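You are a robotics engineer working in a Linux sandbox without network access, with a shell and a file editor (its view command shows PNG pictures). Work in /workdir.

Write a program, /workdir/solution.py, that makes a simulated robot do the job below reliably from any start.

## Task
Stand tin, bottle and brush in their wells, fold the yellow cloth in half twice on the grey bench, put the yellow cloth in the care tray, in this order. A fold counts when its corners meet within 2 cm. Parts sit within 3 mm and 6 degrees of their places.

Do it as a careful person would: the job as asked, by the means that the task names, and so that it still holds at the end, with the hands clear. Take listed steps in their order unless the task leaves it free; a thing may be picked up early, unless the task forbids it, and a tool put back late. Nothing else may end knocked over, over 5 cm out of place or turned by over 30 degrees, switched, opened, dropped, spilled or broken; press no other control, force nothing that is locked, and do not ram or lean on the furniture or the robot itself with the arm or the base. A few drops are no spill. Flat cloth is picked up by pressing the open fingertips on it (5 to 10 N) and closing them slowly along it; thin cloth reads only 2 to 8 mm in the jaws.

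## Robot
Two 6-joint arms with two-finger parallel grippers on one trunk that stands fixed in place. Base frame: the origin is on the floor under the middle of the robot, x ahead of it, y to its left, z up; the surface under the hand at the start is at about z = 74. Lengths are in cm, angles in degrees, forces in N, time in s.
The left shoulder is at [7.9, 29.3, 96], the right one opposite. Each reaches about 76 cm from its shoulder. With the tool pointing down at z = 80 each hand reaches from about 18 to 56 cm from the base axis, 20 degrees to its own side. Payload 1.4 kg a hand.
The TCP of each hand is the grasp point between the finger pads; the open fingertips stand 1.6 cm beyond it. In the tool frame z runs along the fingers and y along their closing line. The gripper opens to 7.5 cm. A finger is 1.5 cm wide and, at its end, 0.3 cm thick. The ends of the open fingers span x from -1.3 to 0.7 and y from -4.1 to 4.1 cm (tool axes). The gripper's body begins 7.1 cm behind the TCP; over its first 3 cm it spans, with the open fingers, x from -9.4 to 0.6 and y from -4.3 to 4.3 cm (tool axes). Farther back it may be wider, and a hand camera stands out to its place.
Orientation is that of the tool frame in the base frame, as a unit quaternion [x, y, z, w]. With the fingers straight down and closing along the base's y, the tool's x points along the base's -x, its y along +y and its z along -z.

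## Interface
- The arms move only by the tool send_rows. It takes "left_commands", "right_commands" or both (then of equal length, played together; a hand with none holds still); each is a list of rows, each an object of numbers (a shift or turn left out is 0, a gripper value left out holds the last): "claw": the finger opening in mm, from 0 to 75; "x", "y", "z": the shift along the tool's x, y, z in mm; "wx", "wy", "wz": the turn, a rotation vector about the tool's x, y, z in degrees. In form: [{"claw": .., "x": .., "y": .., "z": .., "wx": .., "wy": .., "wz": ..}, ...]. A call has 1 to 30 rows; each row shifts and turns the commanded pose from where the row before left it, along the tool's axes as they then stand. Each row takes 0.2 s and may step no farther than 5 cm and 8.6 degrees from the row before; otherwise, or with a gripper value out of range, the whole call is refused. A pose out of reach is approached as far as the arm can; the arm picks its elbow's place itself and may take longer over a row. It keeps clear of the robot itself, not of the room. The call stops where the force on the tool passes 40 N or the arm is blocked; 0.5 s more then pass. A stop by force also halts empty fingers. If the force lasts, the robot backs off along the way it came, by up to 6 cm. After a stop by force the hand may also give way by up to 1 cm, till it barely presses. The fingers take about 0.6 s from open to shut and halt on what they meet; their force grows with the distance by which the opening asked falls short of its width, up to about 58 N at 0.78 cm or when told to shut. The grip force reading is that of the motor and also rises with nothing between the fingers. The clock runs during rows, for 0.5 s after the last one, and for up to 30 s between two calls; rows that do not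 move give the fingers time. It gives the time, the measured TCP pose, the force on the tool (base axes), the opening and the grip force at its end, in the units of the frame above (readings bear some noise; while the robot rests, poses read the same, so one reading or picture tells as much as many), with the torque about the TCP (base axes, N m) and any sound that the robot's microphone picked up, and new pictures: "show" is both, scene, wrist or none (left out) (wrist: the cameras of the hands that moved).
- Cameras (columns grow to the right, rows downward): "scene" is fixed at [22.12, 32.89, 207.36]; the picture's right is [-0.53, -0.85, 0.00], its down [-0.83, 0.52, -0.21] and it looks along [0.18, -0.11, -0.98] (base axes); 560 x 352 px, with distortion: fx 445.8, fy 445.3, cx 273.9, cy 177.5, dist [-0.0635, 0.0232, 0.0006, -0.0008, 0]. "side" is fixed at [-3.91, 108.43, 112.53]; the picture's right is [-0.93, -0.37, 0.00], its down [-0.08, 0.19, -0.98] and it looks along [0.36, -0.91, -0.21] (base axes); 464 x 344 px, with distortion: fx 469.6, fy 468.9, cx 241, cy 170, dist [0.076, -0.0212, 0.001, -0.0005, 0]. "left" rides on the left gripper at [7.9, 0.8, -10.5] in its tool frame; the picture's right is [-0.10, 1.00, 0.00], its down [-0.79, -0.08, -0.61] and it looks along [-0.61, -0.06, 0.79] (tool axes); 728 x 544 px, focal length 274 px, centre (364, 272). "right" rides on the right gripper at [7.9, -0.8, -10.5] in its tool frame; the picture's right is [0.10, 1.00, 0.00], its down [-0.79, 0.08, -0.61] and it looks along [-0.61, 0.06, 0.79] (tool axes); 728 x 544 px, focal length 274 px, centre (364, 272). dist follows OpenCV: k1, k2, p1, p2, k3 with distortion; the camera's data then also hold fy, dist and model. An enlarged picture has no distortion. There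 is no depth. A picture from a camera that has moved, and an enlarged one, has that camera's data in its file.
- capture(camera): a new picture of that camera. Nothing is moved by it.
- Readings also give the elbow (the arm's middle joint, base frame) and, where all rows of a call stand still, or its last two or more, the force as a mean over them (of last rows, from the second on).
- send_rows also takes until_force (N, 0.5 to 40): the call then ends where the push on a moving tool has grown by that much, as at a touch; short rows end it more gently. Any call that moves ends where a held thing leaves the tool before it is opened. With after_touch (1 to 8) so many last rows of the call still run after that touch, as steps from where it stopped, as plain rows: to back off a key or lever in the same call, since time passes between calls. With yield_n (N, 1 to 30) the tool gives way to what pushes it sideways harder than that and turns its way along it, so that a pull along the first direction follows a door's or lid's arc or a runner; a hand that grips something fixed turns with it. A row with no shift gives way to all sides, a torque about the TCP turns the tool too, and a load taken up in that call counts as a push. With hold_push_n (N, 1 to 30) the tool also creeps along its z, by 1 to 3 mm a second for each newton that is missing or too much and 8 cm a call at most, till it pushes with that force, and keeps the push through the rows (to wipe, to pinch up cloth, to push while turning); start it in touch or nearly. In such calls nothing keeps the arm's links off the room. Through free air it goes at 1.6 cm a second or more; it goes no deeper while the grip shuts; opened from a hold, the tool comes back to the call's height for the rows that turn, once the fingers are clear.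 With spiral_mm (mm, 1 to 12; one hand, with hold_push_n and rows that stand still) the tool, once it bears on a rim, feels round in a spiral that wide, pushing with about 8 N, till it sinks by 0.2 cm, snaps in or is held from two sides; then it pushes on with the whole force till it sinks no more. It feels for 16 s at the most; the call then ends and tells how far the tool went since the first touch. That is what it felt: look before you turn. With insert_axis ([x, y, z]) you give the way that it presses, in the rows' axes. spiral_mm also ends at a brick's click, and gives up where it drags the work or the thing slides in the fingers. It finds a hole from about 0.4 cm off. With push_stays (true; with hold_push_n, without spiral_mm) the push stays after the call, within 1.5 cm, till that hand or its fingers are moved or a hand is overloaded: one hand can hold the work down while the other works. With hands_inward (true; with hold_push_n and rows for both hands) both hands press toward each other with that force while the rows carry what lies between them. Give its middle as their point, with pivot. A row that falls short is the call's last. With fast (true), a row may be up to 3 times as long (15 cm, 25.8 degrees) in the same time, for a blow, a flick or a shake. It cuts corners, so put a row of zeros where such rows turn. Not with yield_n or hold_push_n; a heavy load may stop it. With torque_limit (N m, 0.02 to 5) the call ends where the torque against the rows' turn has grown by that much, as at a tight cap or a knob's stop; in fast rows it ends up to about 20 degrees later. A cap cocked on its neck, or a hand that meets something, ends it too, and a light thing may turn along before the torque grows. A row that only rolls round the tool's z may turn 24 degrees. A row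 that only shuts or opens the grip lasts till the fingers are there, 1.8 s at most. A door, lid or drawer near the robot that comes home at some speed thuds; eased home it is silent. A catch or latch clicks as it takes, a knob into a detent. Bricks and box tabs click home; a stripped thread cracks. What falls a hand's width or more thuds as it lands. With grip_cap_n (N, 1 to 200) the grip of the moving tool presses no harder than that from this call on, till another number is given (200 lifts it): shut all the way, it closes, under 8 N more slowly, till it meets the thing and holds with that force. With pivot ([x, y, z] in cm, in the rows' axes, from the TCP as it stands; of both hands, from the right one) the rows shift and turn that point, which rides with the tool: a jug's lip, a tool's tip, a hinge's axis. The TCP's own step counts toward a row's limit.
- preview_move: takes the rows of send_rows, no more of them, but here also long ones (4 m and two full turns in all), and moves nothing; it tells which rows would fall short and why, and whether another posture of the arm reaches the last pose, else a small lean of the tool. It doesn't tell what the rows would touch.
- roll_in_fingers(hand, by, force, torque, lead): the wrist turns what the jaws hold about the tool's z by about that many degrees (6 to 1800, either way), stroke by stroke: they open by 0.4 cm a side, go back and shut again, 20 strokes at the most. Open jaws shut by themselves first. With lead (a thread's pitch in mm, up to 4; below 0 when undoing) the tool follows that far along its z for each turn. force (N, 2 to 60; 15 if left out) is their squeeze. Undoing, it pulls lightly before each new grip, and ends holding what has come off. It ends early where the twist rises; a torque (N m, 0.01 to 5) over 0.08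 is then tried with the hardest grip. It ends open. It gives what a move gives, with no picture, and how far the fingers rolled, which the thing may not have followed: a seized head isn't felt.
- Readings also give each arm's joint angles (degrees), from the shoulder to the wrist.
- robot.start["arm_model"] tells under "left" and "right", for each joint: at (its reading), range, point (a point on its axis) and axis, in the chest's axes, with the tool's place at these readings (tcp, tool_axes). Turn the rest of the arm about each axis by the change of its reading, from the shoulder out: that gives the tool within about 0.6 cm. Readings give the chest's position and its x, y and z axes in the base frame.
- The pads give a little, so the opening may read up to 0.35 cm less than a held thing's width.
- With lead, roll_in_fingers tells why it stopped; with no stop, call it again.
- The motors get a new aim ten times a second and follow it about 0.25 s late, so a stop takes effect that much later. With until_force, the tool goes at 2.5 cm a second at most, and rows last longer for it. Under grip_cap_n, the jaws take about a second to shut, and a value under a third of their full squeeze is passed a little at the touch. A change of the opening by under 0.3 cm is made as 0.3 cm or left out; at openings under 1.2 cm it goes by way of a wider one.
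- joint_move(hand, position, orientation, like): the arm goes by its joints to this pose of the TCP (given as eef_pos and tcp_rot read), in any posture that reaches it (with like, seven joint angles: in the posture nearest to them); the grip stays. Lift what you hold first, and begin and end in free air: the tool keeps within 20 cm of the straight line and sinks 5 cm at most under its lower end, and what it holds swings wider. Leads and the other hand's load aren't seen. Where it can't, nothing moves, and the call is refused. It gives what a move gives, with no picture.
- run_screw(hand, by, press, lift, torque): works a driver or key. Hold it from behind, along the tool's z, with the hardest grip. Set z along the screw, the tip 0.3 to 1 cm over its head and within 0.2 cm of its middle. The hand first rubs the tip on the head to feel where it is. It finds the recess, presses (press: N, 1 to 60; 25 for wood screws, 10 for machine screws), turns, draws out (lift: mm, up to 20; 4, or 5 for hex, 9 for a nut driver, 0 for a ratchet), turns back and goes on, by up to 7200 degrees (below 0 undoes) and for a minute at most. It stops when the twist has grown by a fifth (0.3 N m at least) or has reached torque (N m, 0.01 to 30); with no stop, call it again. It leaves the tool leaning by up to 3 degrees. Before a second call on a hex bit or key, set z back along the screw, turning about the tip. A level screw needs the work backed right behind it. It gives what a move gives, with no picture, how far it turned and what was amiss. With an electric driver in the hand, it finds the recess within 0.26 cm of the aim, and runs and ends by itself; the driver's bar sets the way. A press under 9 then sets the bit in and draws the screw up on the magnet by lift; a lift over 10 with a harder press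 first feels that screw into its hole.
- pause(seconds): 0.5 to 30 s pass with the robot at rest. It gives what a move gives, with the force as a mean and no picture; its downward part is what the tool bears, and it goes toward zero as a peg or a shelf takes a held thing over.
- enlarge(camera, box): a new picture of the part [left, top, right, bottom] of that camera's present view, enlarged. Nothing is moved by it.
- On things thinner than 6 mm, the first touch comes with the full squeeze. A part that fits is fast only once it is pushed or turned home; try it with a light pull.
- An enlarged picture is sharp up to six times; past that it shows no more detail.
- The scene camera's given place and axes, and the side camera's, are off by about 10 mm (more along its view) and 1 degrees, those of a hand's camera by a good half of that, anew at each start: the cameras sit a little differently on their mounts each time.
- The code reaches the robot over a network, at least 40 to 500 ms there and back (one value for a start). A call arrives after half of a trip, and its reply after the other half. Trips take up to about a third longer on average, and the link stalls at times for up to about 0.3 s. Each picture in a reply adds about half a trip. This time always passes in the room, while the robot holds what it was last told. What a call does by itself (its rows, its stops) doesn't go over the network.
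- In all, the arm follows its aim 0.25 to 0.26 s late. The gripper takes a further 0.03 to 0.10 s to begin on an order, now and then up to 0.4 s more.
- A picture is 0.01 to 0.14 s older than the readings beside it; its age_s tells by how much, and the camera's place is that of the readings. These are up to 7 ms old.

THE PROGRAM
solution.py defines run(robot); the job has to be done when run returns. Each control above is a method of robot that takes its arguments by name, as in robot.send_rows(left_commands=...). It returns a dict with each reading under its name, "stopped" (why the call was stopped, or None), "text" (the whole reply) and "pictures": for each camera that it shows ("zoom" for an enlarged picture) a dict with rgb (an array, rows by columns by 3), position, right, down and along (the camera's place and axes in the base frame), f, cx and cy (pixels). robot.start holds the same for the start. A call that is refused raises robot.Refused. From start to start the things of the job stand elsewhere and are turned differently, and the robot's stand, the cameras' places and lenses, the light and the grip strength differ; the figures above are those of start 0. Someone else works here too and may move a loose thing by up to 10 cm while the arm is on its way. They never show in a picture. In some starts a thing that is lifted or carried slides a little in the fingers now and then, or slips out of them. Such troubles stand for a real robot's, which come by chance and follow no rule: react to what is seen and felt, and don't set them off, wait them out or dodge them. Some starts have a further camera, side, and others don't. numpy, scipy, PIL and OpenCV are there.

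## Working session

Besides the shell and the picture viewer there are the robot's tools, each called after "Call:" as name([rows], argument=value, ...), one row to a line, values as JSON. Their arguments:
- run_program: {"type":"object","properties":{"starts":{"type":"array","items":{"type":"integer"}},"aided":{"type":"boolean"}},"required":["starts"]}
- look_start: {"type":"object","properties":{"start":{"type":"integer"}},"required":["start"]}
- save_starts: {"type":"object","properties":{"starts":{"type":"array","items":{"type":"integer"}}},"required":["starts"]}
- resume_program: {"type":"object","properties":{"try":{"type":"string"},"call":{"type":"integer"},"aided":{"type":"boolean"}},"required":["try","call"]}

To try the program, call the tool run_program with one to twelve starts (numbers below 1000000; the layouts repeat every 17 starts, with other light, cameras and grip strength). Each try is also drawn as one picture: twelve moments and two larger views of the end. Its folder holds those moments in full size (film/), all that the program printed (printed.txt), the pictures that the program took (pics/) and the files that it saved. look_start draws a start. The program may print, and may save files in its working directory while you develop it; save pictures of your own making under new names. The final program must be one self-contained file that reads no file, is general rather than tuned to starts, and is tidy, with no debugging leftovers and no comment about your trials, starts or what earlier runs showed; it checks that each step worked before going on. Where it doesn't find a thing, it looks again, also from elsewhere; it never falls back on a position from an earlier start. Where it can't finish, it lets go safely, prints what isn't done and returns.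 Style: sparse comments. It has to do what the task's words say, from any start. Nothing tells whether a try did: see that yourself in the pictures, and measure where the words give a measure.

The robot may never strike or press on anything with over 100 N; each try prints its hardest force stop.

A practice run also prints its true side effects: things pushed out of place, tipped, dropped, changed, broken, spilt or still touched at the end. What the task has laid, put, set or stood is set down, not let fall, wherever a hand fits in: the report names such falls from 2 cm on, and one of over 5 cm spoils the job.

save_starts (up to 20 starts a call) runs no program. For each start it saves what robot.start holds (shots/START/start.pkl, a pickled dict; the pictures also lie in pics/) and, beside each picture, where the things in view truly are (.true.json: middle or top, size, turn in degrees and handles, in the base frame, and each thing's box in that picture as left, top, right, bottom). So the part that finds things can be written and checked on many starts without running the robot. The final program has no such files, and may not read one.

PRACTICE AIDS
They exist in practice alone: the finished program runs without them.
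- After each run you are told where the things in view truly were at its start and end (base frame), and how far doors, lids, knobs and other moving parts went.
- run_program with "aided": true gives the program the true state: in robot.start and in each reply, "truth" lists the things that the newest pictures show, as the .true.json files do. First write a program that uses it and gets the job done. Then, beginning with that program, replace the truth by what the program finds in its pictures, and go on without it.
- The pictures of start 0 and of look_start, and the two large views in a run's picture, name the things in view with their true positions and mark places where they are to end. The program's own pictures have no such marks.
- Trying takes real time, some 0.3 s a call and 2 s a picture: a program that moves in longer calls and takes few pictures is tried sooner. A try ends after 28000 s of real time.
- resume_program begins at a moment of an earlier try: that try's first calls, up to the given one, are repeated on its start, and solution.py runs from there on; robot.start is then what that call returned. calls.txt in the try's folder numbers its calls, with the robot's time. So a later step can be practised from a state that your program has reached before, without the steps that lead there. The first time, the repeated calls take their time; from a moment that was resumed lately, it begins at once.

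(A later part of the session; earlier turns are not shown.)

```bash
cd /workdir && python3 -m py_compile solution.py && wc -l src/*.py && cat src/i_folding.py
```

```text
  103 src/a_geometry.py
  161 src/b_pictures.py
   73 src/c_tray.py
  205 src/d_arm.py
  207 src/e_rig.py
  120 src/f_parts.py
  265 src/g_handling.py
   87 src/h_cloth.py
  481 src/i_folding.py
   56 src/j_job.py
 1758 total
# ---------------------------------------------------------------- handling the cloth

AHEAD, LEFT = np.eye(3)[:2]
CLOTH_HELD = 0.09


class Press:
    """Hands that bear on the bench with a steady force."""

    def __init__(self, rig, poses, force):
        self.rig, self.poses, self.force = rig, dict(poses), force
        rig.move({arm: [shifted(pose, 1.3 * UP)] for arm, pose in poses.items()})
        rig.settle(list(poses), 0.15, 0.5, 3)
        rig.move({arm: [shifted(pose, 0.2 * UP)] for arm, pose in poses.items()}, step=0.5, rest=2)
        self.aims = {arm: arm.aim for arm in poses}
        for _ in range(7):
            if all(abs(force - arm.force[2]) < 1.3 for arm in poses):
                break
            self.adjust(0.0)
            rig.play({arm: [aim] * 3 for arm, aim in self.aims.items()})

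    def adjust(self, gain):
        """Corrects the force, and takes out a share of what the fingertips trail behind."""
        for arm, pose in self.poses.items():
            down = np.clip((self.force - arm.force[2]) / 14, -0.3, 0.35)
            # A leaning hand would skid forward as it is pressed down.
            back = -1.6 * down * (arm.force[2] > 2.0) * pose[:3, 2]
            aside = (back + gain * (tip_of(pose) - tip_of(arm.pose))) * [1, 1, 0]
            self.aims[arm] = shifted(self.aims[arm], aside - down * UP)

    def glide(self, shifts, shares, openings=None):
        aims = {arm: [shifted(self.aims[arm], share * shift) for share in shares] for arm, shift in shifts.items()}
        for arm, shift in shifts.items():
            self.aims[arm], self.poses[arm] = aims[arm][-1], shifted(self.poses[arm], shares[-1] * shift)
        self.rig.play(aims, None if openings is None else dict.fromkeys(aims, openings))

    def follow(self, paths):
        aims = {}
        for arm, path in paths.items():
            lead = self.aims[arm] @ inverse(arm.as_read(self.poses[arm]))
            aims[arm] = [lead @ arm.as_read(pose) for pose in path + path[-1:]]
            self.aims[arm], self.poses[arm] = aims[arm][-1], path[-1]
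        self.rig.play(aims)

    def anchor(self):
        self.poses = {arm: tip_pose(tip_of(arm.pose), pose[:3, :3]) for arm, pose in self.poses.items()}

    def shut(self, inward, lead=0.0):
        """Closes the fingers slowly: the inner ones stay, and the outer ones sweep in, led against their friction."""
        self.anchor()
        self.aims = {arm: shifted(self.aims[arm], lead * way) for arm, way in inward.items()}
        openings = np.arange(max(arm.opening for arm in inward) - 0.35, 1.25, -0.35)
        for first in range(0, len(openings), 5):
            part = list(openings[first:first + 5])
            self.adjust(0.7)
            self.glide({arm: 0.175 * (way - abs(self.poses[arm][2, 1]) * UP) for arm, way in inward.items()},
                       range(1, len(part) + 1), openings=part)
        self.adjust(0.7)
        self.rig.play({arm: [aim] * 4 for arm, aim in self.aims.items()}, dict.fromkeys(inward, [0]), grip_cap_n=200)

    def spread(self, inward, opening):
        """Opens the fingers slowly: the inner ones stay, and the outer ones draw the pinched cloth out flat."""
        self.anchor()
        openings = np.arange(1.3, opening + 0.1, 0.5)
        self.glide({arm: -0.5 * way for arm, way in inward.items()}, list(openings) + [opening] * 3, list(openings))

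    def rise(self, height):
        self.anchor()
        for arm, pose in self.poses.items():
            arm.goal = arm.as_read(pose)
        self.rig.move({arm: [shifted(pose, height * UP)] for arm, pose in self.poses.items()}, step=0.8)


def hover(rig, poses, height, opening):
    """Brings empty hands above these poses."""
    for arm, pose in poses.items():
        change = change_of(arm.pose[:3, 3], pose @ inverse(arm.pose))
        if norm(change[3:5]) > 12 or norm(change[:3]) > 50:
            if tip_of(arm.pose)[2] < BENCH + 7:
                rig.move({arm: [raised(arm, arm.pose, 9)]})
            rig.jump(arm, raised(arm, pose, max(height, 14)))
    rig.move({arm: [raised(arm, pose, height)] for arm, pose in poses.items()}, opening=opening)


def look_at(rig, arm, points, yaw=0.0, lowest=14):
    """Looks down on these points from as close by as shows them all."""
    middle, ahead = on_bench(np.mean(points, 0)), np.r_[heading(yaw), 0]
    inward = unit(on_bench(arm.foot) - middle)
    for height, lean, short, back in itertools.product(range(lowest, 30, 3), range(0, 31, 10), (0, 4, 8, 12), range(0, 21, 2)):
        pose = tip_pose(middle + height * UP - back * ahead + short * inward, pointing(yaw, lean))
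        right, down, along = apply(inverse(pose @ arm.camera_on_tool), points).T
        if (np.abs(right) < 1.25 * along).all() and (np.abs(down + 0.35 * along) < 0.6 * along).all() and arm.reaches(pose):
            hover(rig, {arm: pose}, height, 0)
            return rig.look(arm)
    raise Unfinished("the %s hand cannot look at the cloth" % arm.name)


def see_sheet(rig, arm, middle, length, width, within=3.0, ahead=0.0):
    """Finds the cloth near a place from above, as a sheet of about this size."""
    for spare in (3, 5, 9):
        corners = np.mgrid[-1:2:2, -1:2:2, 0:1].reshape(3, -1).T * [width / 2 + spare, length / 2 + spare, 0]
        for outline in cloth_patches(look_at(rig, arm, apply(flat(*middle[:2], ahead), corners), ahead), 0.4)[:1]:
            sheet = Sheet(outline, ahead)
            if sheet.measures(length, width, within):
                return sheet
            middle = sheet.middle
    raise Unfinished("the cloth was not seen lying as it should")


def find_edge(rig, guess, outward, doubt, yaw):
    """A point on the bench's edge near a guess, seen by the left hand from afar and then from close by."""
    along = np.cross(UP, outward)
    for turned, height in ((0, 14), (15, 20), (-15, 17)):
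        edge = bench_edge(look_at(rig, rig.left, [guess - doubt * outward, guess + doubt * outward], yaw + turned, height),
                          guess - 14 * along, guess + 14 * along, doubt)
        if edge:
            point = edge[0]
            close = bench_edge(look_at(rig, rig.left, [np.maximum(point, (26, 0, 0))], yaw, 5), point - 10 * along, point + 10 * along, 3.5)
            return (close or edge)[0]
    raise Unfinished("the bench's edge was not found")


def find_cloth(rig, ahead=0.0):
    """The open cloth, from the scene camera or else from the left hand."""
    for arm in rig.arms:
        park(rig, arm)
    for attempt in range(3):
        if attempt < 2:
            view = rig.overview(on_bench([48, 22]), 42 + 15 * attempt)
        else:
            view = look_at(rig, rig.left, [on_bench([20, 22]), on_bench([70, 22])])
        for outline in cloth_patches(view):
            sheet = Sheet(outline, ahead)
            if sheet.length > 20 and sheet.measures(sheet.width, sheet.length, 6):
                return sheet
    raise Unfinished("the cloth was not found lying open")


def pressing_path(arm, points, angles):
    """Poses with the fingertips at these points, turned by these angles, that lean least to be in reach."""
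    yaw = arm.toward(points.mean(0)) - angles.mean()
    for lean, turned in itertools.product(range(10, 41, 5), (0, -15, 15)):
        poses = [tip_pose(point, pointing(yaw + turned + angle, lean)) for point, angle in zip(points, angles)]
        if all(arm.reaches(pose, 0.6) for pose in (poses[0], poses[len(poses) // 2], poses[-1])):
            return poses
    return None


def steer_cloth(rig, sheet, middle, angle):
    """Turns the open cloth and slides it toward this middle, between two fingertips that keep it taut."""
    shares = np.linspace(0, 1, 4 * int(max(abs(angle) / 11, norm(middle - sheet.middle) / 3) + 1) + 1)
    # While the cloth lies askew, its corners need more room.
    askew = np.abs(np.sin(2 * np.radians(bearing(sheet.far) + shares * angle)))
    middles = middle + askew[:, None] * np.array([1.5, 3.5, 0])
    middles += (sheet.middle - middles[0]) * (1 - shares[:, None]) ** 1.5
    for radius, apart, spoke in itertools.product((13, 10), (180, 160, 140), (70, 60, 80, 50, 90, 40, 100)):
        paths = {}
        for arm, first in zip(rig.arms, (spoke + 90 - apart / 2, spoke + 90 + apart / 2)):
            spokes = np.c_[heading(first + (shares - 0.5) * angle).T, 0 * shares]
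            paths[arm] = pressing_path(arm, middles + (radius + TAUT * shares[:, None]) * spokes, shares * angle)
        if all(paths.values()):
            break
    else:
        raise Unfinished("the cloth lies out of reach")
    slide_along(rig, paths, 6)


def slide_along(rig, paths, rise, opening=0, force=4):
    """Slides the fingertips along these paths with a light push, and lifts them."""
    poses = {arm: path[0] for arm, path in paths.items()}
    hover(rig, poses, 3, opening)
    press = Press(rig, poses, force)
    for first in range(1, len(paths[rig.left]) + 1, 4):
        press.adjust(0.5)
        press.follow({arm: (path[first:first + 4] + path[-1:] * 3)[:4] for arm, path in paths.items()})
    press.rise(rise)


TAUT = 0.5


def square_cloth(rig, middle, angle):
    """Turns the open cloth by about this angle, so that it lies square to the robot around this middle."""
    for attempt in range(6):
        sheet = find_cloth(rig, -angle)
        angle = -bearing(sheet.far)
        if abs(angle) < 5 + attempt and norm(sheet.middle - middle) < 3 + attempt / 2:
            break
        step = angle / np.ceil(abs(angle) / STEP + 0.01)
        steer_cloth(rig, sheet, middle, step)
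        angle -= step
    return sheet


STEP = 56


def scoop_pose(arm, edge, inward, yaw, depth, thickness, leans):
    """One fingertip on the bench just outside an edge of the cloth, and the other this deep on the cloth."""
    middle = on_bench(edge, thickness / 2) + (depth - 0.7) / 2 * inward
    tilt = turn(np.degrees(thickness / (depth + 0.7)) * np.cross(inward, UP))
    for margin, lean in itertools.product((1.0, 0.4), leans):
        pose = tip_pose(middle, tilt @ pointing(yaw, lean))
        if all(arm.reaches(shifted(pose, ahead * inward + height * UP), margin) for ahead in (0, 2) for height in (-0.5, 4)):
            return pose
    raise Unfinished("the cloth is out of the %s arm's reach" % arm.name)


def let_cloth_go(rig, inward, opening=4.0):
    """Opens the outer fingers, which lays the held edge out flat, and lifts the hands."""
    openings = [1.3] + list(np.arange(1.8, opening + 0.1, 0.5))
    widths = openings + openings[-1:] * 3
    rig.play({arm: [shifted(arm.aim, -width / 2 * way) for width in widths] for arm, way in inward.items()},
             dict.fromkeys(inward, openings))
    paths = {}
    for arm, way in inward.items():
        pose = shifted(arm.as_true(arm.goal, arm.errors), -opening / 2 * way)
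        arm.goal, paths[arm] = arm.as_read(pose), [raised(arm, shifted(pose, -1.5 * way), 8)]
    rig.move(paths, step=1.0)


# ---------------------------------------------------------------- the first fold

CORNER_INSET, CORNER_DEPTH, HEM, ASIDE, STRETCH = 2.3, 3.7, {"left": 3.6, "right": 3.4}, 0.0, 0.3
LOW, FIRST_TURN = 3.0, 90


def take_corners(rig, corners, depth, thickness, force, leans):
    """Pinches up the cloth's near corners with hands that face each other. Returns their poses, or None."""
    def scoops():
        across = unit(corners[rig.left] - corners[rig.right])
        inward = np.cross(across, UP)
        return inward, {arm: scoop_pose(arm, corner - arm.side * CORNER_INSET * across, inward, bearing(-arm.side * across),
                                        depth, thickness, leans) for arm, corner in corners.items()}

    inward, poses = scoops()
    hover(rig, poses, 5, depth + 0.7)
    for arm in rig.arms:
        outward = unit(arm.side * np.cross(UP, inward) - inward)
        corners[arm] = cloth_corner(rig.look(arm), corners[arm], outward, 5)
        if corners[arm] is None:
            return None
    inward, poses = scoops()
    press = Press(rig, poses, force)
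    press.shut(dict.fromkeys(rig.arms, inward))
    note("SHUT")
    press.rise(4)
    if min(arm.opening for arm in rig.arms) > CLOTH_HELD:
        return press.poses
    rig.move({arm: [shifted(pose, 1.2 * UP)] for arm, pose in press.poses.items()})
    let_cloth_go(rig, dict.fromkeys(rig.arms, inward))
    return None


def lay_in_two(rig, poses, place, size, width, depth, hems, aside):
    """Lets the cloth hang, lays its lower half from this place on, and brings the held half back over it."""
    line = tip_of(poses[rig.left]) - tip_of(poses[rig.right])
    span, drop = norm(line[:2]), size - depth + 0.7
    rotations = {arm: turn([0, 0, 90 - bearing(line)]) @ pose[:3, :3] for arm, pose in poses.items()}

    def follow(points, way, path, **options):
        rig.move({arm: [carried(arm, rotations[arm], points[arm] + out * way + height * UP) for out, height in path]
                  for arm in rig.arms}, **options)

    points = {arm: place + arm.side * span / 2 * LEFT for arm in rig.arms}
    rig.move({arm: [raised(arm, shifted(pose, 5 * AHEAD), 15)] for arm, pose in poses.items()}, step=1.5, rest=0)
    follow(points, AHEAD, [(6, 26), (0, drop + 2.5)], step=1.5, rest=6)
    note("HANG")
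    follow(points, AHEAD, [(2, drop - 0.2), (6.5, drop - 3), (17.5, drop - 13.5)], step=1.2, rest=0)
    corners = {arm: place + arm.side * width / 2 * LEFT for arm in rig.arms}
    way, seen = AHEAD, set()
    for stop, radius in (((10, 10.5), 7), ((5, 6.8), 3)):
        follow(points, way, [stop], step=1.0)
        note("STOP")
        for arm in rig.arms:
            corner = cloth_corner(rig.look(arm), corners[arm], unit(arm.side * LEFT - AHEAD), radius if arm in seen else 7)
            if corner is not None:
                corners[arm] = corner
                seen.add(arm)
        across, middle = unit(corners[rig.left] - corners[rig.right]), sum(corners.values()) / 2
        way = np.cross(across, UP)
        if width < 20:
            middle = corners[rig.left] - (CORNER_INSET + span / 2) * across
        points = {arm: middle + (arm.side * (span + STRETCH) / 2 + aside) * across + hems[arm.name] * way for arm in rig.arms}
    if len(seen) < 2 - (width < 20) or min(arm.opening for arm in rig.arms) < CLOTH_HELD:
        follow(points, AHEAD, [(15, 11), (drop - 5, 4), (drop - 2.5, 1.8)], step=1.2)
        let_cloth_go(rig, dict.fromkeys(rig.arms, -AHEAD))
        return None
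    follow(points, way, [(2.5, max(4.3, LOW + 1.7)), (0.5, LOW + 0.6), (0, LOW)], step=1.0)
    rig.settle(rig.arms, 0.15, 1.0, 2)
    note("LAID")
    let_cloth_go(rig, dict.fromkeys(rig.arms, way), depth + 0.3)
    return middle + size / 4 * way


def fold_once(rig, place):
    """Folds the open cloth so that its edges meet at this place. Returns the strip."""
    for attempt in range(4):
        sheet = square_cloth(rig, place + 15 * AHEAD, 0 if attempt else FIRST_TURN)
        size = max(sheet.length, sheet.width)
        poses = take_corners(rig, dict(zip(rig.arms, sheet.corners)), CORNER_DEPTH, 0.12, 7, (10, 15, 20, 25, 30, 35, 5, 0))
        middle = None if poses is None else lay_in_two(rig, poses, place, size, size, CORNER_DEPTH, HEM, ASIDE)
        if middle is not None:
            park(rig, rig.right)
            return see_sheet(rig, rig.left, middle, size, size / 2)
    raise Unfinished("the cloth could not be folded once")


# ---------------------------------------------------------------- the second fold

PAT_DEPTH = 0.6


def note(tag):
    pass


def pat(rig, arm, points, thickness):
    """Presses wrinkles flat at these points with the shut fingertips."""
    poses = [carried(arm, pointing(arm.toward(point)), on_bench(point, thickness)) for point in points]
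    hover(rig, {arm: poses[0]}, 4, 0)
    for pose in poses:
        rig.move({arm: [shifted(pose, 2.5 * UP)]})
        rig.settle([arm], 0.25, 1.0, 1)
        rig.move({arm: [shifted(pose, height * UP) for height in (-PAT_DEPTH, -PAT_DEPTH, -PAT_DEPTH, 2.5)]}, step=0.7, rest=0)
    rig.move({arm: [shifted(poses[-1], 6 * UP)]}, rest=0)


def turning_places(sheet, middle, angle):
    """The shares and places of a sheet that turns by this angle, going ahead early and sideways late to this middle."""
    shares = np.linspace(0, 1, 4 * int(max(abs(angle) / 11, norm(middle - sheet.middle) / 3) + 1) + 1)
    shifts = (middle - sheet.middle)[:2] * np.c_[1 - (1 - shares) ** 2, shares ** 2]
    return [(share, flat(*sheet.middle[:2] + shift, bearing(sheet.far) + share * angle)) for share, shift in zip(shares, shifts)]


def turn_strip(rig, strip, middle, angle):
    """Turns the strip clockwise and slides it to this middle, with a fingertip near each end."""
    paths = {arm: [carried(arm, pointing(yaw + part * share * angle, 25), apply(place, [ahead, arm.side * (11.5 + TAUT * share), 0]))
                   for share, place in turning_places(strip, middle, angle)]
             for arm, ahead, yaw, part in ((rig.left, 1.5, 20, 0.8), (rig.right, -1.5, 95, 0.5))}
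    slide_along(rig, paths, 2)
    rig.move({rig.right: [shifted(rig.right.pose, 6 * UP - 12 * LEFT)]}, rest=0)


ASKEW, METHOD = 12, "direct"
END_DEPTH, END_FORCE, END_HEM, END_ROLL, END_LOW, WIPE = 4.4, 11, -1.0, 20, 2.0, 1.1


def fold_over(rig, poses, strip, crease):
    """Draws the strip back by its held end till its middle is this far ahead, and lays that end on the other."""
    way, across, hem = strip.far, -strip.right, END_DEPTH + END_HEM
    span = norm((tip_of(poses[rig.left]) - tip_of(poses[rig.right]))[:2])
    corner = strip.corners[3] - max(strip.middle[0] - crease, 0) / way[0] * way

    def follow(path, **options):
        rig.move({arm: [carried(arm, turn(share * END_ROLL * across) @ poses[arm][:3, :3],
                                corner - (CORNER_INSET + (arm is rig.right) * span) * across - short * way + height * UP)
                        for short, height, share in path] for arm in rig.arms}, **options)

    follow([(strip.width - END_DEPTH - 5, 6.5, 0), (17, 7.5, 0.3)], step=1.2, rest=0)
    for stop, radius in (((12, 7.5, 0.7), 6), ((hem + 3.5, 5.5, 1), 3)):
        follow([stop], step=1.0)
        note("STOP")
        seen = cloth_corner(rig.look(rig.left), corner, unit(across + way), radius)
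        corner = corner if seen is None else seen
    follow([(hem + 1.2, END_LOW + 1.0, 1), (hem, END_LOW, 1)], step=1.0)
    rig.settle(rig.arms, 0.15, 1.0, 2)
    note("LAID")
    rig.grip(rig.arms, [1.3, 1.8, 1.8])
    follow([(hem - 1.3, END_LOW, 0)], step=1.0, opening=3.5, rest=4)
    note("OPENED")
    follow([(0, WIPE, 0), (-1.5, WIPE, 0), (-3, 7, 0)], step=0.7)
    return corner - 7.5 * (way + across)


def fold_again(rig, strip, place):
    """Turns the strip to point ahead, and folds it so that its crease lies at this place. Returns the stack."""
    length, width = strip.length, strip.width
    pat(rig, rig.left, [corner + 2.3 * strip.far + 2 * side * strip.right for corner, side in zip(strip.corners[1::-1], (-1, 1))], 0.25)
    middle = place + 16.5 * np.r_[heading(ASKEW), 0]
    turn_strip(rig, strip, middle, ASKEW - 90 - bearing(strip.far))
    return fold_turned(rig, middle, place, length, width)


def fold_turned(rig, middle, place, length, width):
    for attempt in range(4):
        park(rig, rig.right)
        strip = Sheet(see_sheet(rig, rig.left, middle, length, width, ahead=ASKEW - 90).outline, ASKEW)
        poses = take_corners(rig, dict(zip(rig.arms, strip.corners)), END_DEPTH, 0.25, END_FORCE, (30, 35))
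        if poses is not None:
            if METHOD == "direct":
                laid = fold_over(rig, poses, strip, place[0])
            else:
                laid = lay_in_two(rig, poses, place + [2, 4, 0], length, width, END_DEPTH, dict.fromkeys(HEM, END_DEPTH - 0.4), 0)
            if laid is not None:
                park(rig, rig.right)
                return see_sheet(rig, rig.left, laid, width, length / 2, ahead=ASKEW)
    raise Unfinished("the cloth could not be folded a second time")


# ---------------------------------------------------------------- laying the cloth in the tray

TOW_HEIGHT, STACK_TURN, STACK_FORCE = 4.5, -90, 6
THICK, LEAD = 0.3, 1.0
TIP_DEPTH, CURVE, TIP_FORCE = 4.5, 10, 11


def turn_stack(rig, stack, middle, angle):
    """Turns the stack under the open fingertips of the left hand, and slides it to this middle."""
    arm, places = rig.left, turning_places(stack, middle, angle)
    yaw = arm.toward(middle) - angle / 2
    for lean in range(0, 31, 5):
        path = [tip_pose(apply(place, 0.5 * UP), pointing(yaw + share * angle, lean)) for share, place in places]
        if all(arm.reaches(pose, 0.6) for pose in path):
            return slide_along(rig, {arm: path}, 4, 7.4, STACK_FORCE)
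    raise Unfinished("the folded cloth lies out of reach")


def take_tip(rig, arm, stack):
    """Pinches up the stack's far right corner. Returns whether it is held."""
    corner, inward = stack.corners[2], -unit(stack.right + stack.far)

    def scoop():
        return scoop_pose(arm, corner, inward, bearing(inward) - 90, TIP_DEPTH, THICK, range(0, 41, 5))

    hover(rig, {arm: scoop()}, 6, TIP_DEPTH + 0.7)
    rig.settle([arm], 0.2, 0.7, 2)
    outline = cloth_outline(rig.look(arm), 0.4)
    near = outline[np.linalg.norm(outline - corner, axis=1) < 3.5]
    if len(near) > 15:
        corner = corner + ((near - corner) @ inward).min() * inward
    press = Press(rig, {arm: scoop()}, TIP_FORCE)
    press.shut({arm: inward}, 0.7 * LEAD)
    press.rise(2.5)
    if arm.opening < CLOTH_HELD:
        let_cloth_go(rig, {arm: inward})
        return False
    return True


def lay_in_tray(rig, stack, place):
    """Turns the stack's open corner to the tray, tows it by that corner over the rim, and lays it down in the bay."""
    arm = rig.right
    if METHOD == "direct":
        turn_stack(rig, stack, place, 90 - bearing(stack.far))
    else:
        place = stack.middle
    park(rig, rig.left)
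    for attempt in range(3):
        stack = see_sheet(rig, arm, place, 15, 15)
        if take_tip(rig, arm, stack):
            break
    else:
        raise Unfinished("the folded cloth could not be picked up")
    change = flat(*apply(rig.tray, np.r_[CLOTH_BAY, 0])[:2], bearing(rig.tray[:3, 0])) @ inverse(flat(*stack.middle[:2], bearing(stack.far)))
    start, rotation = on_bench(tip_of(arm.pose)), change[:3, :3] @ pointing(bearing(arm.pose[:3, 1]) - 90, 10)
    way = unit(rig.tray[:3, 0] - rig.tray[:3, 1])
    end = apply(change, start) + 0.5 * way + TRAY_FLOOR * UP
    last = turn([0, 0, CURVE]) @ way
    rig.move({arm: [raised(arm, shifted(arm.pose, 0.5 * way), 4.5)]}, step=1.0, rest=0)
    path = [(13, TOW_HEIGHT), (4, 4.2), (1.5, 3.2), (0, 1.8)]
    rig.move({arm: [carried(arm, rotation, end - back * last + height * UP) for back, height in path]}, step=1.2)
    rig.settle([arm], 0.2, 1.0, 2)
    note("TOWED")
    rig.grip([arm], [1.5, 2.5, 3, 3])
    rig.move({arm: [raised(arm, shifted(arm.pose, 0.5 * way), 14)]}, step=1.2)


def is_in_tray(rig):
    middle = apply(rig.tray, np.r_[CLOTH_BAY, 0])
    view = look_at(rig, rig.right, apply(flat(*middle[:2]), np.mgrid[-11:12:22, -11:12:22, 0:1].reshape(3, -1).T))
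    tray = tray_in(rig, view)
    outline = apply(inverse(rig.tray if tray is None else tray), cloth_outline(view, 1.2))
    return len(outline) > 100 and (np.abs(outline[:, :2] - CLOTH_BAY) < 11).all()


def free_corner(rig):
    """The near right corner of the free part of the bench, between its edge and the tray."""
    near = find_edge(rig, on_bench([27, 22]), -AHEAD, 12, -70)[0]
    rim = apply(rig.tray, rectangle(TRAY_HALF, 2)[0] @ np.eye(3)[:2])[:, 1].max()
    return on_bench([max(near, 26), max(rim, -7)])
```

```bash
cd /workdir && cat dev/k3.py dev/k2.py dev/w1.py dev/ksum.sh; cat src/j_job.py
```

```text
def VARY(k):
    i = [0, 1, 2, 3, 4, 5, 6, 7, 9, 12, 14, 16].index(k)
    return dict(METHOD=("direct", "hang")[i % 2], ASIDE=(0.4, 0.0)[i % 2], FIRST_TURN=(0, 90)[i // 2 % 2], END_DEPTH=(3.7, 4.4, 5.0)[i // 4])
_sc = steer_cloth
def steer_cloth(rig, sheet, middle, angle):
    a0 = bearing(np.subtract(*TC()[:2])); _sc(rig, sheet, middle, angle); C = TC('side')
    LOG('TURNED', round(angle), 'got', round(wrap(bearing(C[0] - C[1]) - a0)), r1([norm(C[k] - C[k - 1]) for k in range(4)]), r1((C.mean(0) - middle)[:2]))
_sq = square_cloth
def square_cloth(rig, *a):
    r = _sq(rig, *a); del rig.o; TC(); return r
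_ft = fold_turned
def fold_turned(rig, middle, place, length, width):
    save_state(rig, 'turned', args=(middle, place, length, width)); st = _ft(rig, middle, place, length, width); save_state(rig, 'four', stack=st.__dict__); return st
NAMES = dict(tin='green wax tin', bottle='leather cream bottle', brush='wooden polishing brush')
SHOTS = []; RIG = []
def true_part(rig, p):
    t = rig.robot.truth[NAMES[p.name]]; c = apply(TW(rig), t['centre'])
    return flat(c[0], c[1], t['yaw'] + 90 + bearing(TW(rig)[:3, 0]), c[2] - p.height / 2), t.get('tilt')
def true_tray(rig):
    t = rig.robot.truth['care tray']; return TW(rig) @ flat(*t['top'][:2], t['yaw'] + 90) @ flat(0, -7.2, 0, 0)
_look = Rig.look
def _look2(rig, arm):
    view = _look(rig, arm); T = TW(rig)
    SHOTS.append(dict(n=rig.robot.n, tag=arm.name, cam=view.pose, tool=arm.pose, read=arm.read, opening=arm.opening, tray=rig.tray, TW=T, truth=dict(rig.robot.truth)))
    _pk.dump(SHOTS, open('shots.pkl', 'wb')); return view
Rig.look = _look2
def traced(name, show=lambda *a: ''):
    f = globals()[name]
    def g(*a, **k):
        r = f(*a, **k); LOG(name.upper(), show(r, *a)); return r
    globals()[name] = g
def _err(rig, p, pose):
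    g, tilt = true_part(rig, p); return None if pose is None else (pose[:3, 3] - g[:3, 3]).round(2)
def _well(r, rig, view, p, pose, parts):
    g, tilt = true_part(rig, p); tr = (inverse(true_tray(rig) @ p.seat) @ g)[:3, 3]
    if r is None: return '%s MISSING tray true %s tilt %s' % (p.name, tr, tilt)
    m = inverse(r @ p.seat) @ pose; return '%s seen %s tilt %.1f true %s tilt %s err %s seated %s' % (p.name, m[:3, 3], np.degrees(np.arccos(m[2, 2])), tr, tilt, m[:3, 3] - tr, is_seated(p, pose, r))
traced('tray_behind', _well)
_sh = Part.seen_held
def _sh2(p, view, tool, held):
    r = _sh(p, view, tool, held)
    if r is None: LOG('HELD MISSING', p.name)
    elif norm((r - held)[:3, 3]) > 0.5: LOG('SLID', p.name, (r - held)[:3, 3])
    return r
Part.seen_held = _sh2
traced('put_back', lambda r, rig, p, *a: p.name)
traced('spot', lambda r, rig, v, p, *a: '%s %s' % (p.name, _err(rig, p, r)))
traced('pick_up', lambda r, rig, p, *a: '%s %s w %.2f' % (p.name, None if r is None else _err(rig, p, rig.right.pose @ r), rig.right.opening))
traced('carry', lambda r, rig, p, *a: '%s %s' % (p.name, r))
traced('lower_into_well', lambda r, rig, p, *a: '%s %s' % (p.name, r[1]))
KEYS = [(28.5, 45.5), (37, 31), (38.0, 37.8), (37, 33), (37.5, 35.1), (38, 27), (34, 36), (37, 25), (33, 30), (34.3, 29.8), (38, 41), (40, 28), (24.7, 28.8), (33, 44), (32, 34), (34, 38), (42, 27)]
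def layout(robot):
    c = np.array([t for t in robot.start['truth'] if t['name'] == 'yellow cloth'][0]['own_corners'][0][:2])
    return int(np.argmin(np.linalg.norm(np.array(KEYS) - c, axis=1)))
RIG = []
def r1(a): return np.round(np.asarray(a, float), 1).ravel().tolist()
def TC(shot=None):
    rig = RIG[0]; C = true_corners(rig)
    if shot: zoom(rig, shot if shot in rig.robot.start['pictures'] else 'scene', C.mean(0) * [1, 1, 0] + [0, 0, max(C[:, 2].mean(), 77)], 18); C = true_corners(rig)
    if not hasattr(rig, 'o'): rig.o = np.argsort([(bearing(c - C.mean(0)) - 90) % 360 for c in C])
    return C[rig.o]
def rel(C, ref, way): return r1(np.array([(C - ref) @ way, (C - ref) @ np.cross(UP, way), C[..., 2] - BENCH]).T)
def wrapf(name, after=None, before=None):
    f = globals()[name]
    def g(*a, **k):
        b = before(*a) if before else None
        r = f(*a, **k)
        try:
            if after: LOG(name.upper(), after(r, b, *a))
        except Exception as e: LOG('wrapper', name, repr(e))
        return r
    globals()[name] = g
def mx(C): return 'max %.1f' % max(norm(a - b) for a in C for b in C)
def _cc(r, b, view, guess, *a):
    if r is None: return 'None'
    C = TC(); RIG[0].B = C[[3, 2]]; d = np.linalg.norm((C - r)[:, :2], axis=1); return [(int(i), r1((r - C[i])[:2]), r1(C[i, 2] - BENCH)) for i in np.argsort(d)[:2] if d[i] < 3]
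wrapf('cloth_corner', _cc)
wrapf('find_edge', lambda r, b, rig, g, o, *a: r1((r - rig.tray[:3, 3] - [-24.5, 73.5, 0]) @ o))
wrapf('find_cloth', lambda r, b, rig, *a: (r1((r.middle - TC().mean(0))[:2]), r1([r.length, r.width, bearing(r.far)])))
wrapf('take_corners', lambda r, b, rig, c, *a: (r is not None, rig.left.opening, rig.right.opening, [rel(C, tip_of(a.pose), AHEAD) for a, C in zip(rig.arms, TC('side'))]))
def g1(C): return r1(C[0] - C[3]), r1(C[1] - C[2])
wrapf('lay_in_two', lambda r, b, rig, *a: (r is not None, g1(TC('side'))))
def sdir(C): return 'dir %.0f' % bearing(C[1] + C[2] - C[0] - C[3])
def peek(rig, arm):
    if PEEK: rig.robot.enlarge(camera=arm.name, box=[224, 90, 504, 300])
PEEK = True
def stack(way=None, shot=None):
    C = TC(shot); return 'RB', r1(C[2] - C[1]), 'LB', r1(C[3] - C[1]), 'LT', r1(C[0] - C[1]), mx(C)
def holder(): return min(RIG[0].arms, key=lambda a: norm(tip_of(a.pose) - TC().mean(0)))
def layers(C): return 'L', r1(C[0] - C[3]), 'R', r1(C[1] - C[2])
def stack(way=None, shot=None):
    C = TC(shot); return 'LT', r1(C[0] - C[3]), 'RT', r1(C[1] - C[3]), 'RB', r1(C[2] - C[3]), mx(C)
def note(tag):
    rig = RIG[0]
    if not hasattr(rig, 'second'): return
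    C = TC('side'); tip = tip_of(rig.left.pose)
    far = np.cross(unit((tip - tip_of(rig.right.pose)) * [1, 1, 0]), UP); D = C - tip
    M = np.array([far, np.cross(UP, far), UP])
    if tag in ('SHUT', 'HANG'): LOG(tag, rig.left.opening, rig.right.opening, 'T', r1(M @ D[1]), 'B', r1(M @ D[2]), 'low T-B', r1(M @ (C[0] - C[3])))
    else: LOG(tag, stack())
def top(rig, middle, tag, arm=None):
    arm = arm or rig.left; view = rig.look(arm)
    u = view.pixels(np.array([middle]))[0]; u = np.clip(u, [160, 120], [568, 424]).astype(int)
    rig.robot.enlarge(camera=arm.name, box=[int(u[0] - 160), int(u[1] - 120), int(u[0] + 160), int(u[1] + 120)]); LOG(tag, stack())
wrapf('turn_strip', lambda r, b, rig, *a: (layers(TC('side')), 'dir', round(bearing(TC()[3] - TC()[2])), r1(TC()[2, :2])), lambda rig, *a: setattr(rig, 'second', 1))
wrapf('turn_stack', lambda r, b, rig, *a: stack(None, 'side'))
wrapf('fold_over', lambda r, b, rig, *a: stack(None, 'side'))
wrapf('fold_again', lambda r, b, rig, *a: (top(rig, r.middle, 'TOP'), stack(), round(bearing(r.far)), r1([r.length, r.width])))
wrapf('pat', lambda r, b, rig, *a: g1(TC()))
def _tip(r, b, rig, arm, *a):
    peek(rig, arm); return r, arm.opening, stack(None, 'side')
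wrapf('take_tip', _tip)
def _sheet(r, b, rig, arm, middle, length, width, *a):
    if length < 25 or hasattr(rig, 'second'): return r1([r.length, r.width])
    C = TC(); right = unit((C[2] - C[3]) * [1, 1, 0]); far = np.cross(UP, right); u, w = (r.outline - C[3]) @ right, (r.outline - C[3]) @ far
    LOG('STRIP far', r1([np.median(w[(abs(u - a) < 1) & (w > 8)]) for a in (4, 15, 26)]), 'near', r1([np.median(w[(abs(u - a) < 1) & (w < 8)]) for a in (8, 15, 22)]), 'Bdrag', r1((C[[3, 2]] - rig.B)[:, 0]))
wrapf('see_sheet', _sheet)
wrapf('is_in_tray', lambda r, b, rig: (top(rig, TC().mean(0) - [7, -7, 0], 'TRAYTOP', rig.right), bool(r), stack(LEFT), 'at', r1(apply(inverse(rig.tray), TC().mean(0)))))
_locate = locate_tray
def locate_tray(rig):
    _locate(rig); RIG.append(rig); TW(rig); TC(); rig.k = layout(rig.robot); rig.tray0 = true_tray(rig)
    if 'VARY' in globals(): v = VARY(rig.k); globals().update(v); LOG('V', *['%s=%s' % i for i in v.items()])
def part_report(rig):
    out = []
    for p in make_parts():
        g, tilt = true_part(rig, p); m = inverse(true_tray(rig) @ p.seat) @ g
        out.append((p.name, r1(m[:3, 3]), tilt) + (() if p.round else (round(wrap(bearing(m[:3, 0]), 180)),)))
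    return out, 'tray', r1((true_tray(rig) - rig.tray0)[:2, 3])
_run = run
def print(*a): LOG('PRINT', *a)
@guarded
def run(robot):
    robot = Spy(robot); _run(robot)
    rig = RIG[0]; zoom(rig, 'scene', rig.tray[:3, 3], 28); LOG('END', part_report(rig), stack(LEFT))
#!/bin/bash
for d in $(ls -d runs/$1_start* | sort -t t -k3 -n); do echo "== ${d#*start} $(grep '^V ' $d/dbg.txt | sed 's/END_//g')"; grep -E "^(${2:-LAY_IN_TWO|OPENED|LAY_IN_FOUR|TAKE_TIP|IS_IN}|UNF|PRINT Not.*[a-z]\)\.)|Error" $d/dbg.txt | sed -E 's/[][(),{}:]//g; s/ True//; s/LAY_IN_//; s/IS_IN_//; s/TAKE_//' | tr -d "'" | cut -c1-150; done
# ---------------------------------------------------------------- the job

STEPS = ["stand the tin in its well", "stand the bottle in its well", "stand the brush in its well",
         "fold the cloth once", "fold the cloth a second time", "put the cloth in the tray"]


def work(rig):
    """Does the steps in their order, and yields after each."""
    locate_tray(rig)
    park(rig, rig.left)
    survey(rig, rig.right)
    parts = make_parts()
    for part in parts:
        stand_in_well(rig, part, parts)
        yield
    go_above(rig, rig.right, rig.right.pose)
    park(rig, rig.right)
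    survey(rig, rig.left)
    corner = free_corner(rig)
    strip = fold_once(rig, corner + [5, 19, 0])
    yield
    stack = fold_again(rig, strip, corner + [3, 9, 0])
    yield
    lay_in_tray(rig, stack, corner + [13, 12, 0])
    if not is_in_tray(rig):
        raise Unfinished("the cloth does not lie within the tray")
    yield


def withdraw(rig):
    """Sets down whatever a hand still holds, and takes the hands clear."""
    for arm in rig.arms:
        if arm.squeezing and arm.opening > CLOTH_HELD:
            point = on_bench(tip_of(arm.pose))
            point[1] = min(point[1], 30)
            height = tip_of(arm.pose)[2] - BENCH
            rig.move({arm: [carried(arm, arm.pose[:3, :3], point + z * UP) for z in (height, 1.2)]}, step=0.5, until_force=8)
            rig.grip([arm], [arm.opening + 1.5] * 4)
        if tip_of(arm.pose)[2] < BENCH + SAFE_HEIGHT:
            rig.move({arm: [raised(arm, arm.pose, SAFE_HEIGHT + 2)]}, step=1.2)
        park(rig, arm)


def run(robot):
    rig, done = Rig(robot), 0
    try:
        for _ in work(rig):
            done += 1
    except (Unfinished, robot.Refused) as reason:
        print("Not done: %s (%s)." % (", ".join(STEPS[done:]), reason))
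    else:
        print("All steps are done.")
    try:
        withdraw(rig)
    except (Unfinished, robot.Refused) as reason:
        print("The hands could not be taken clear (%s)." % reason)
```

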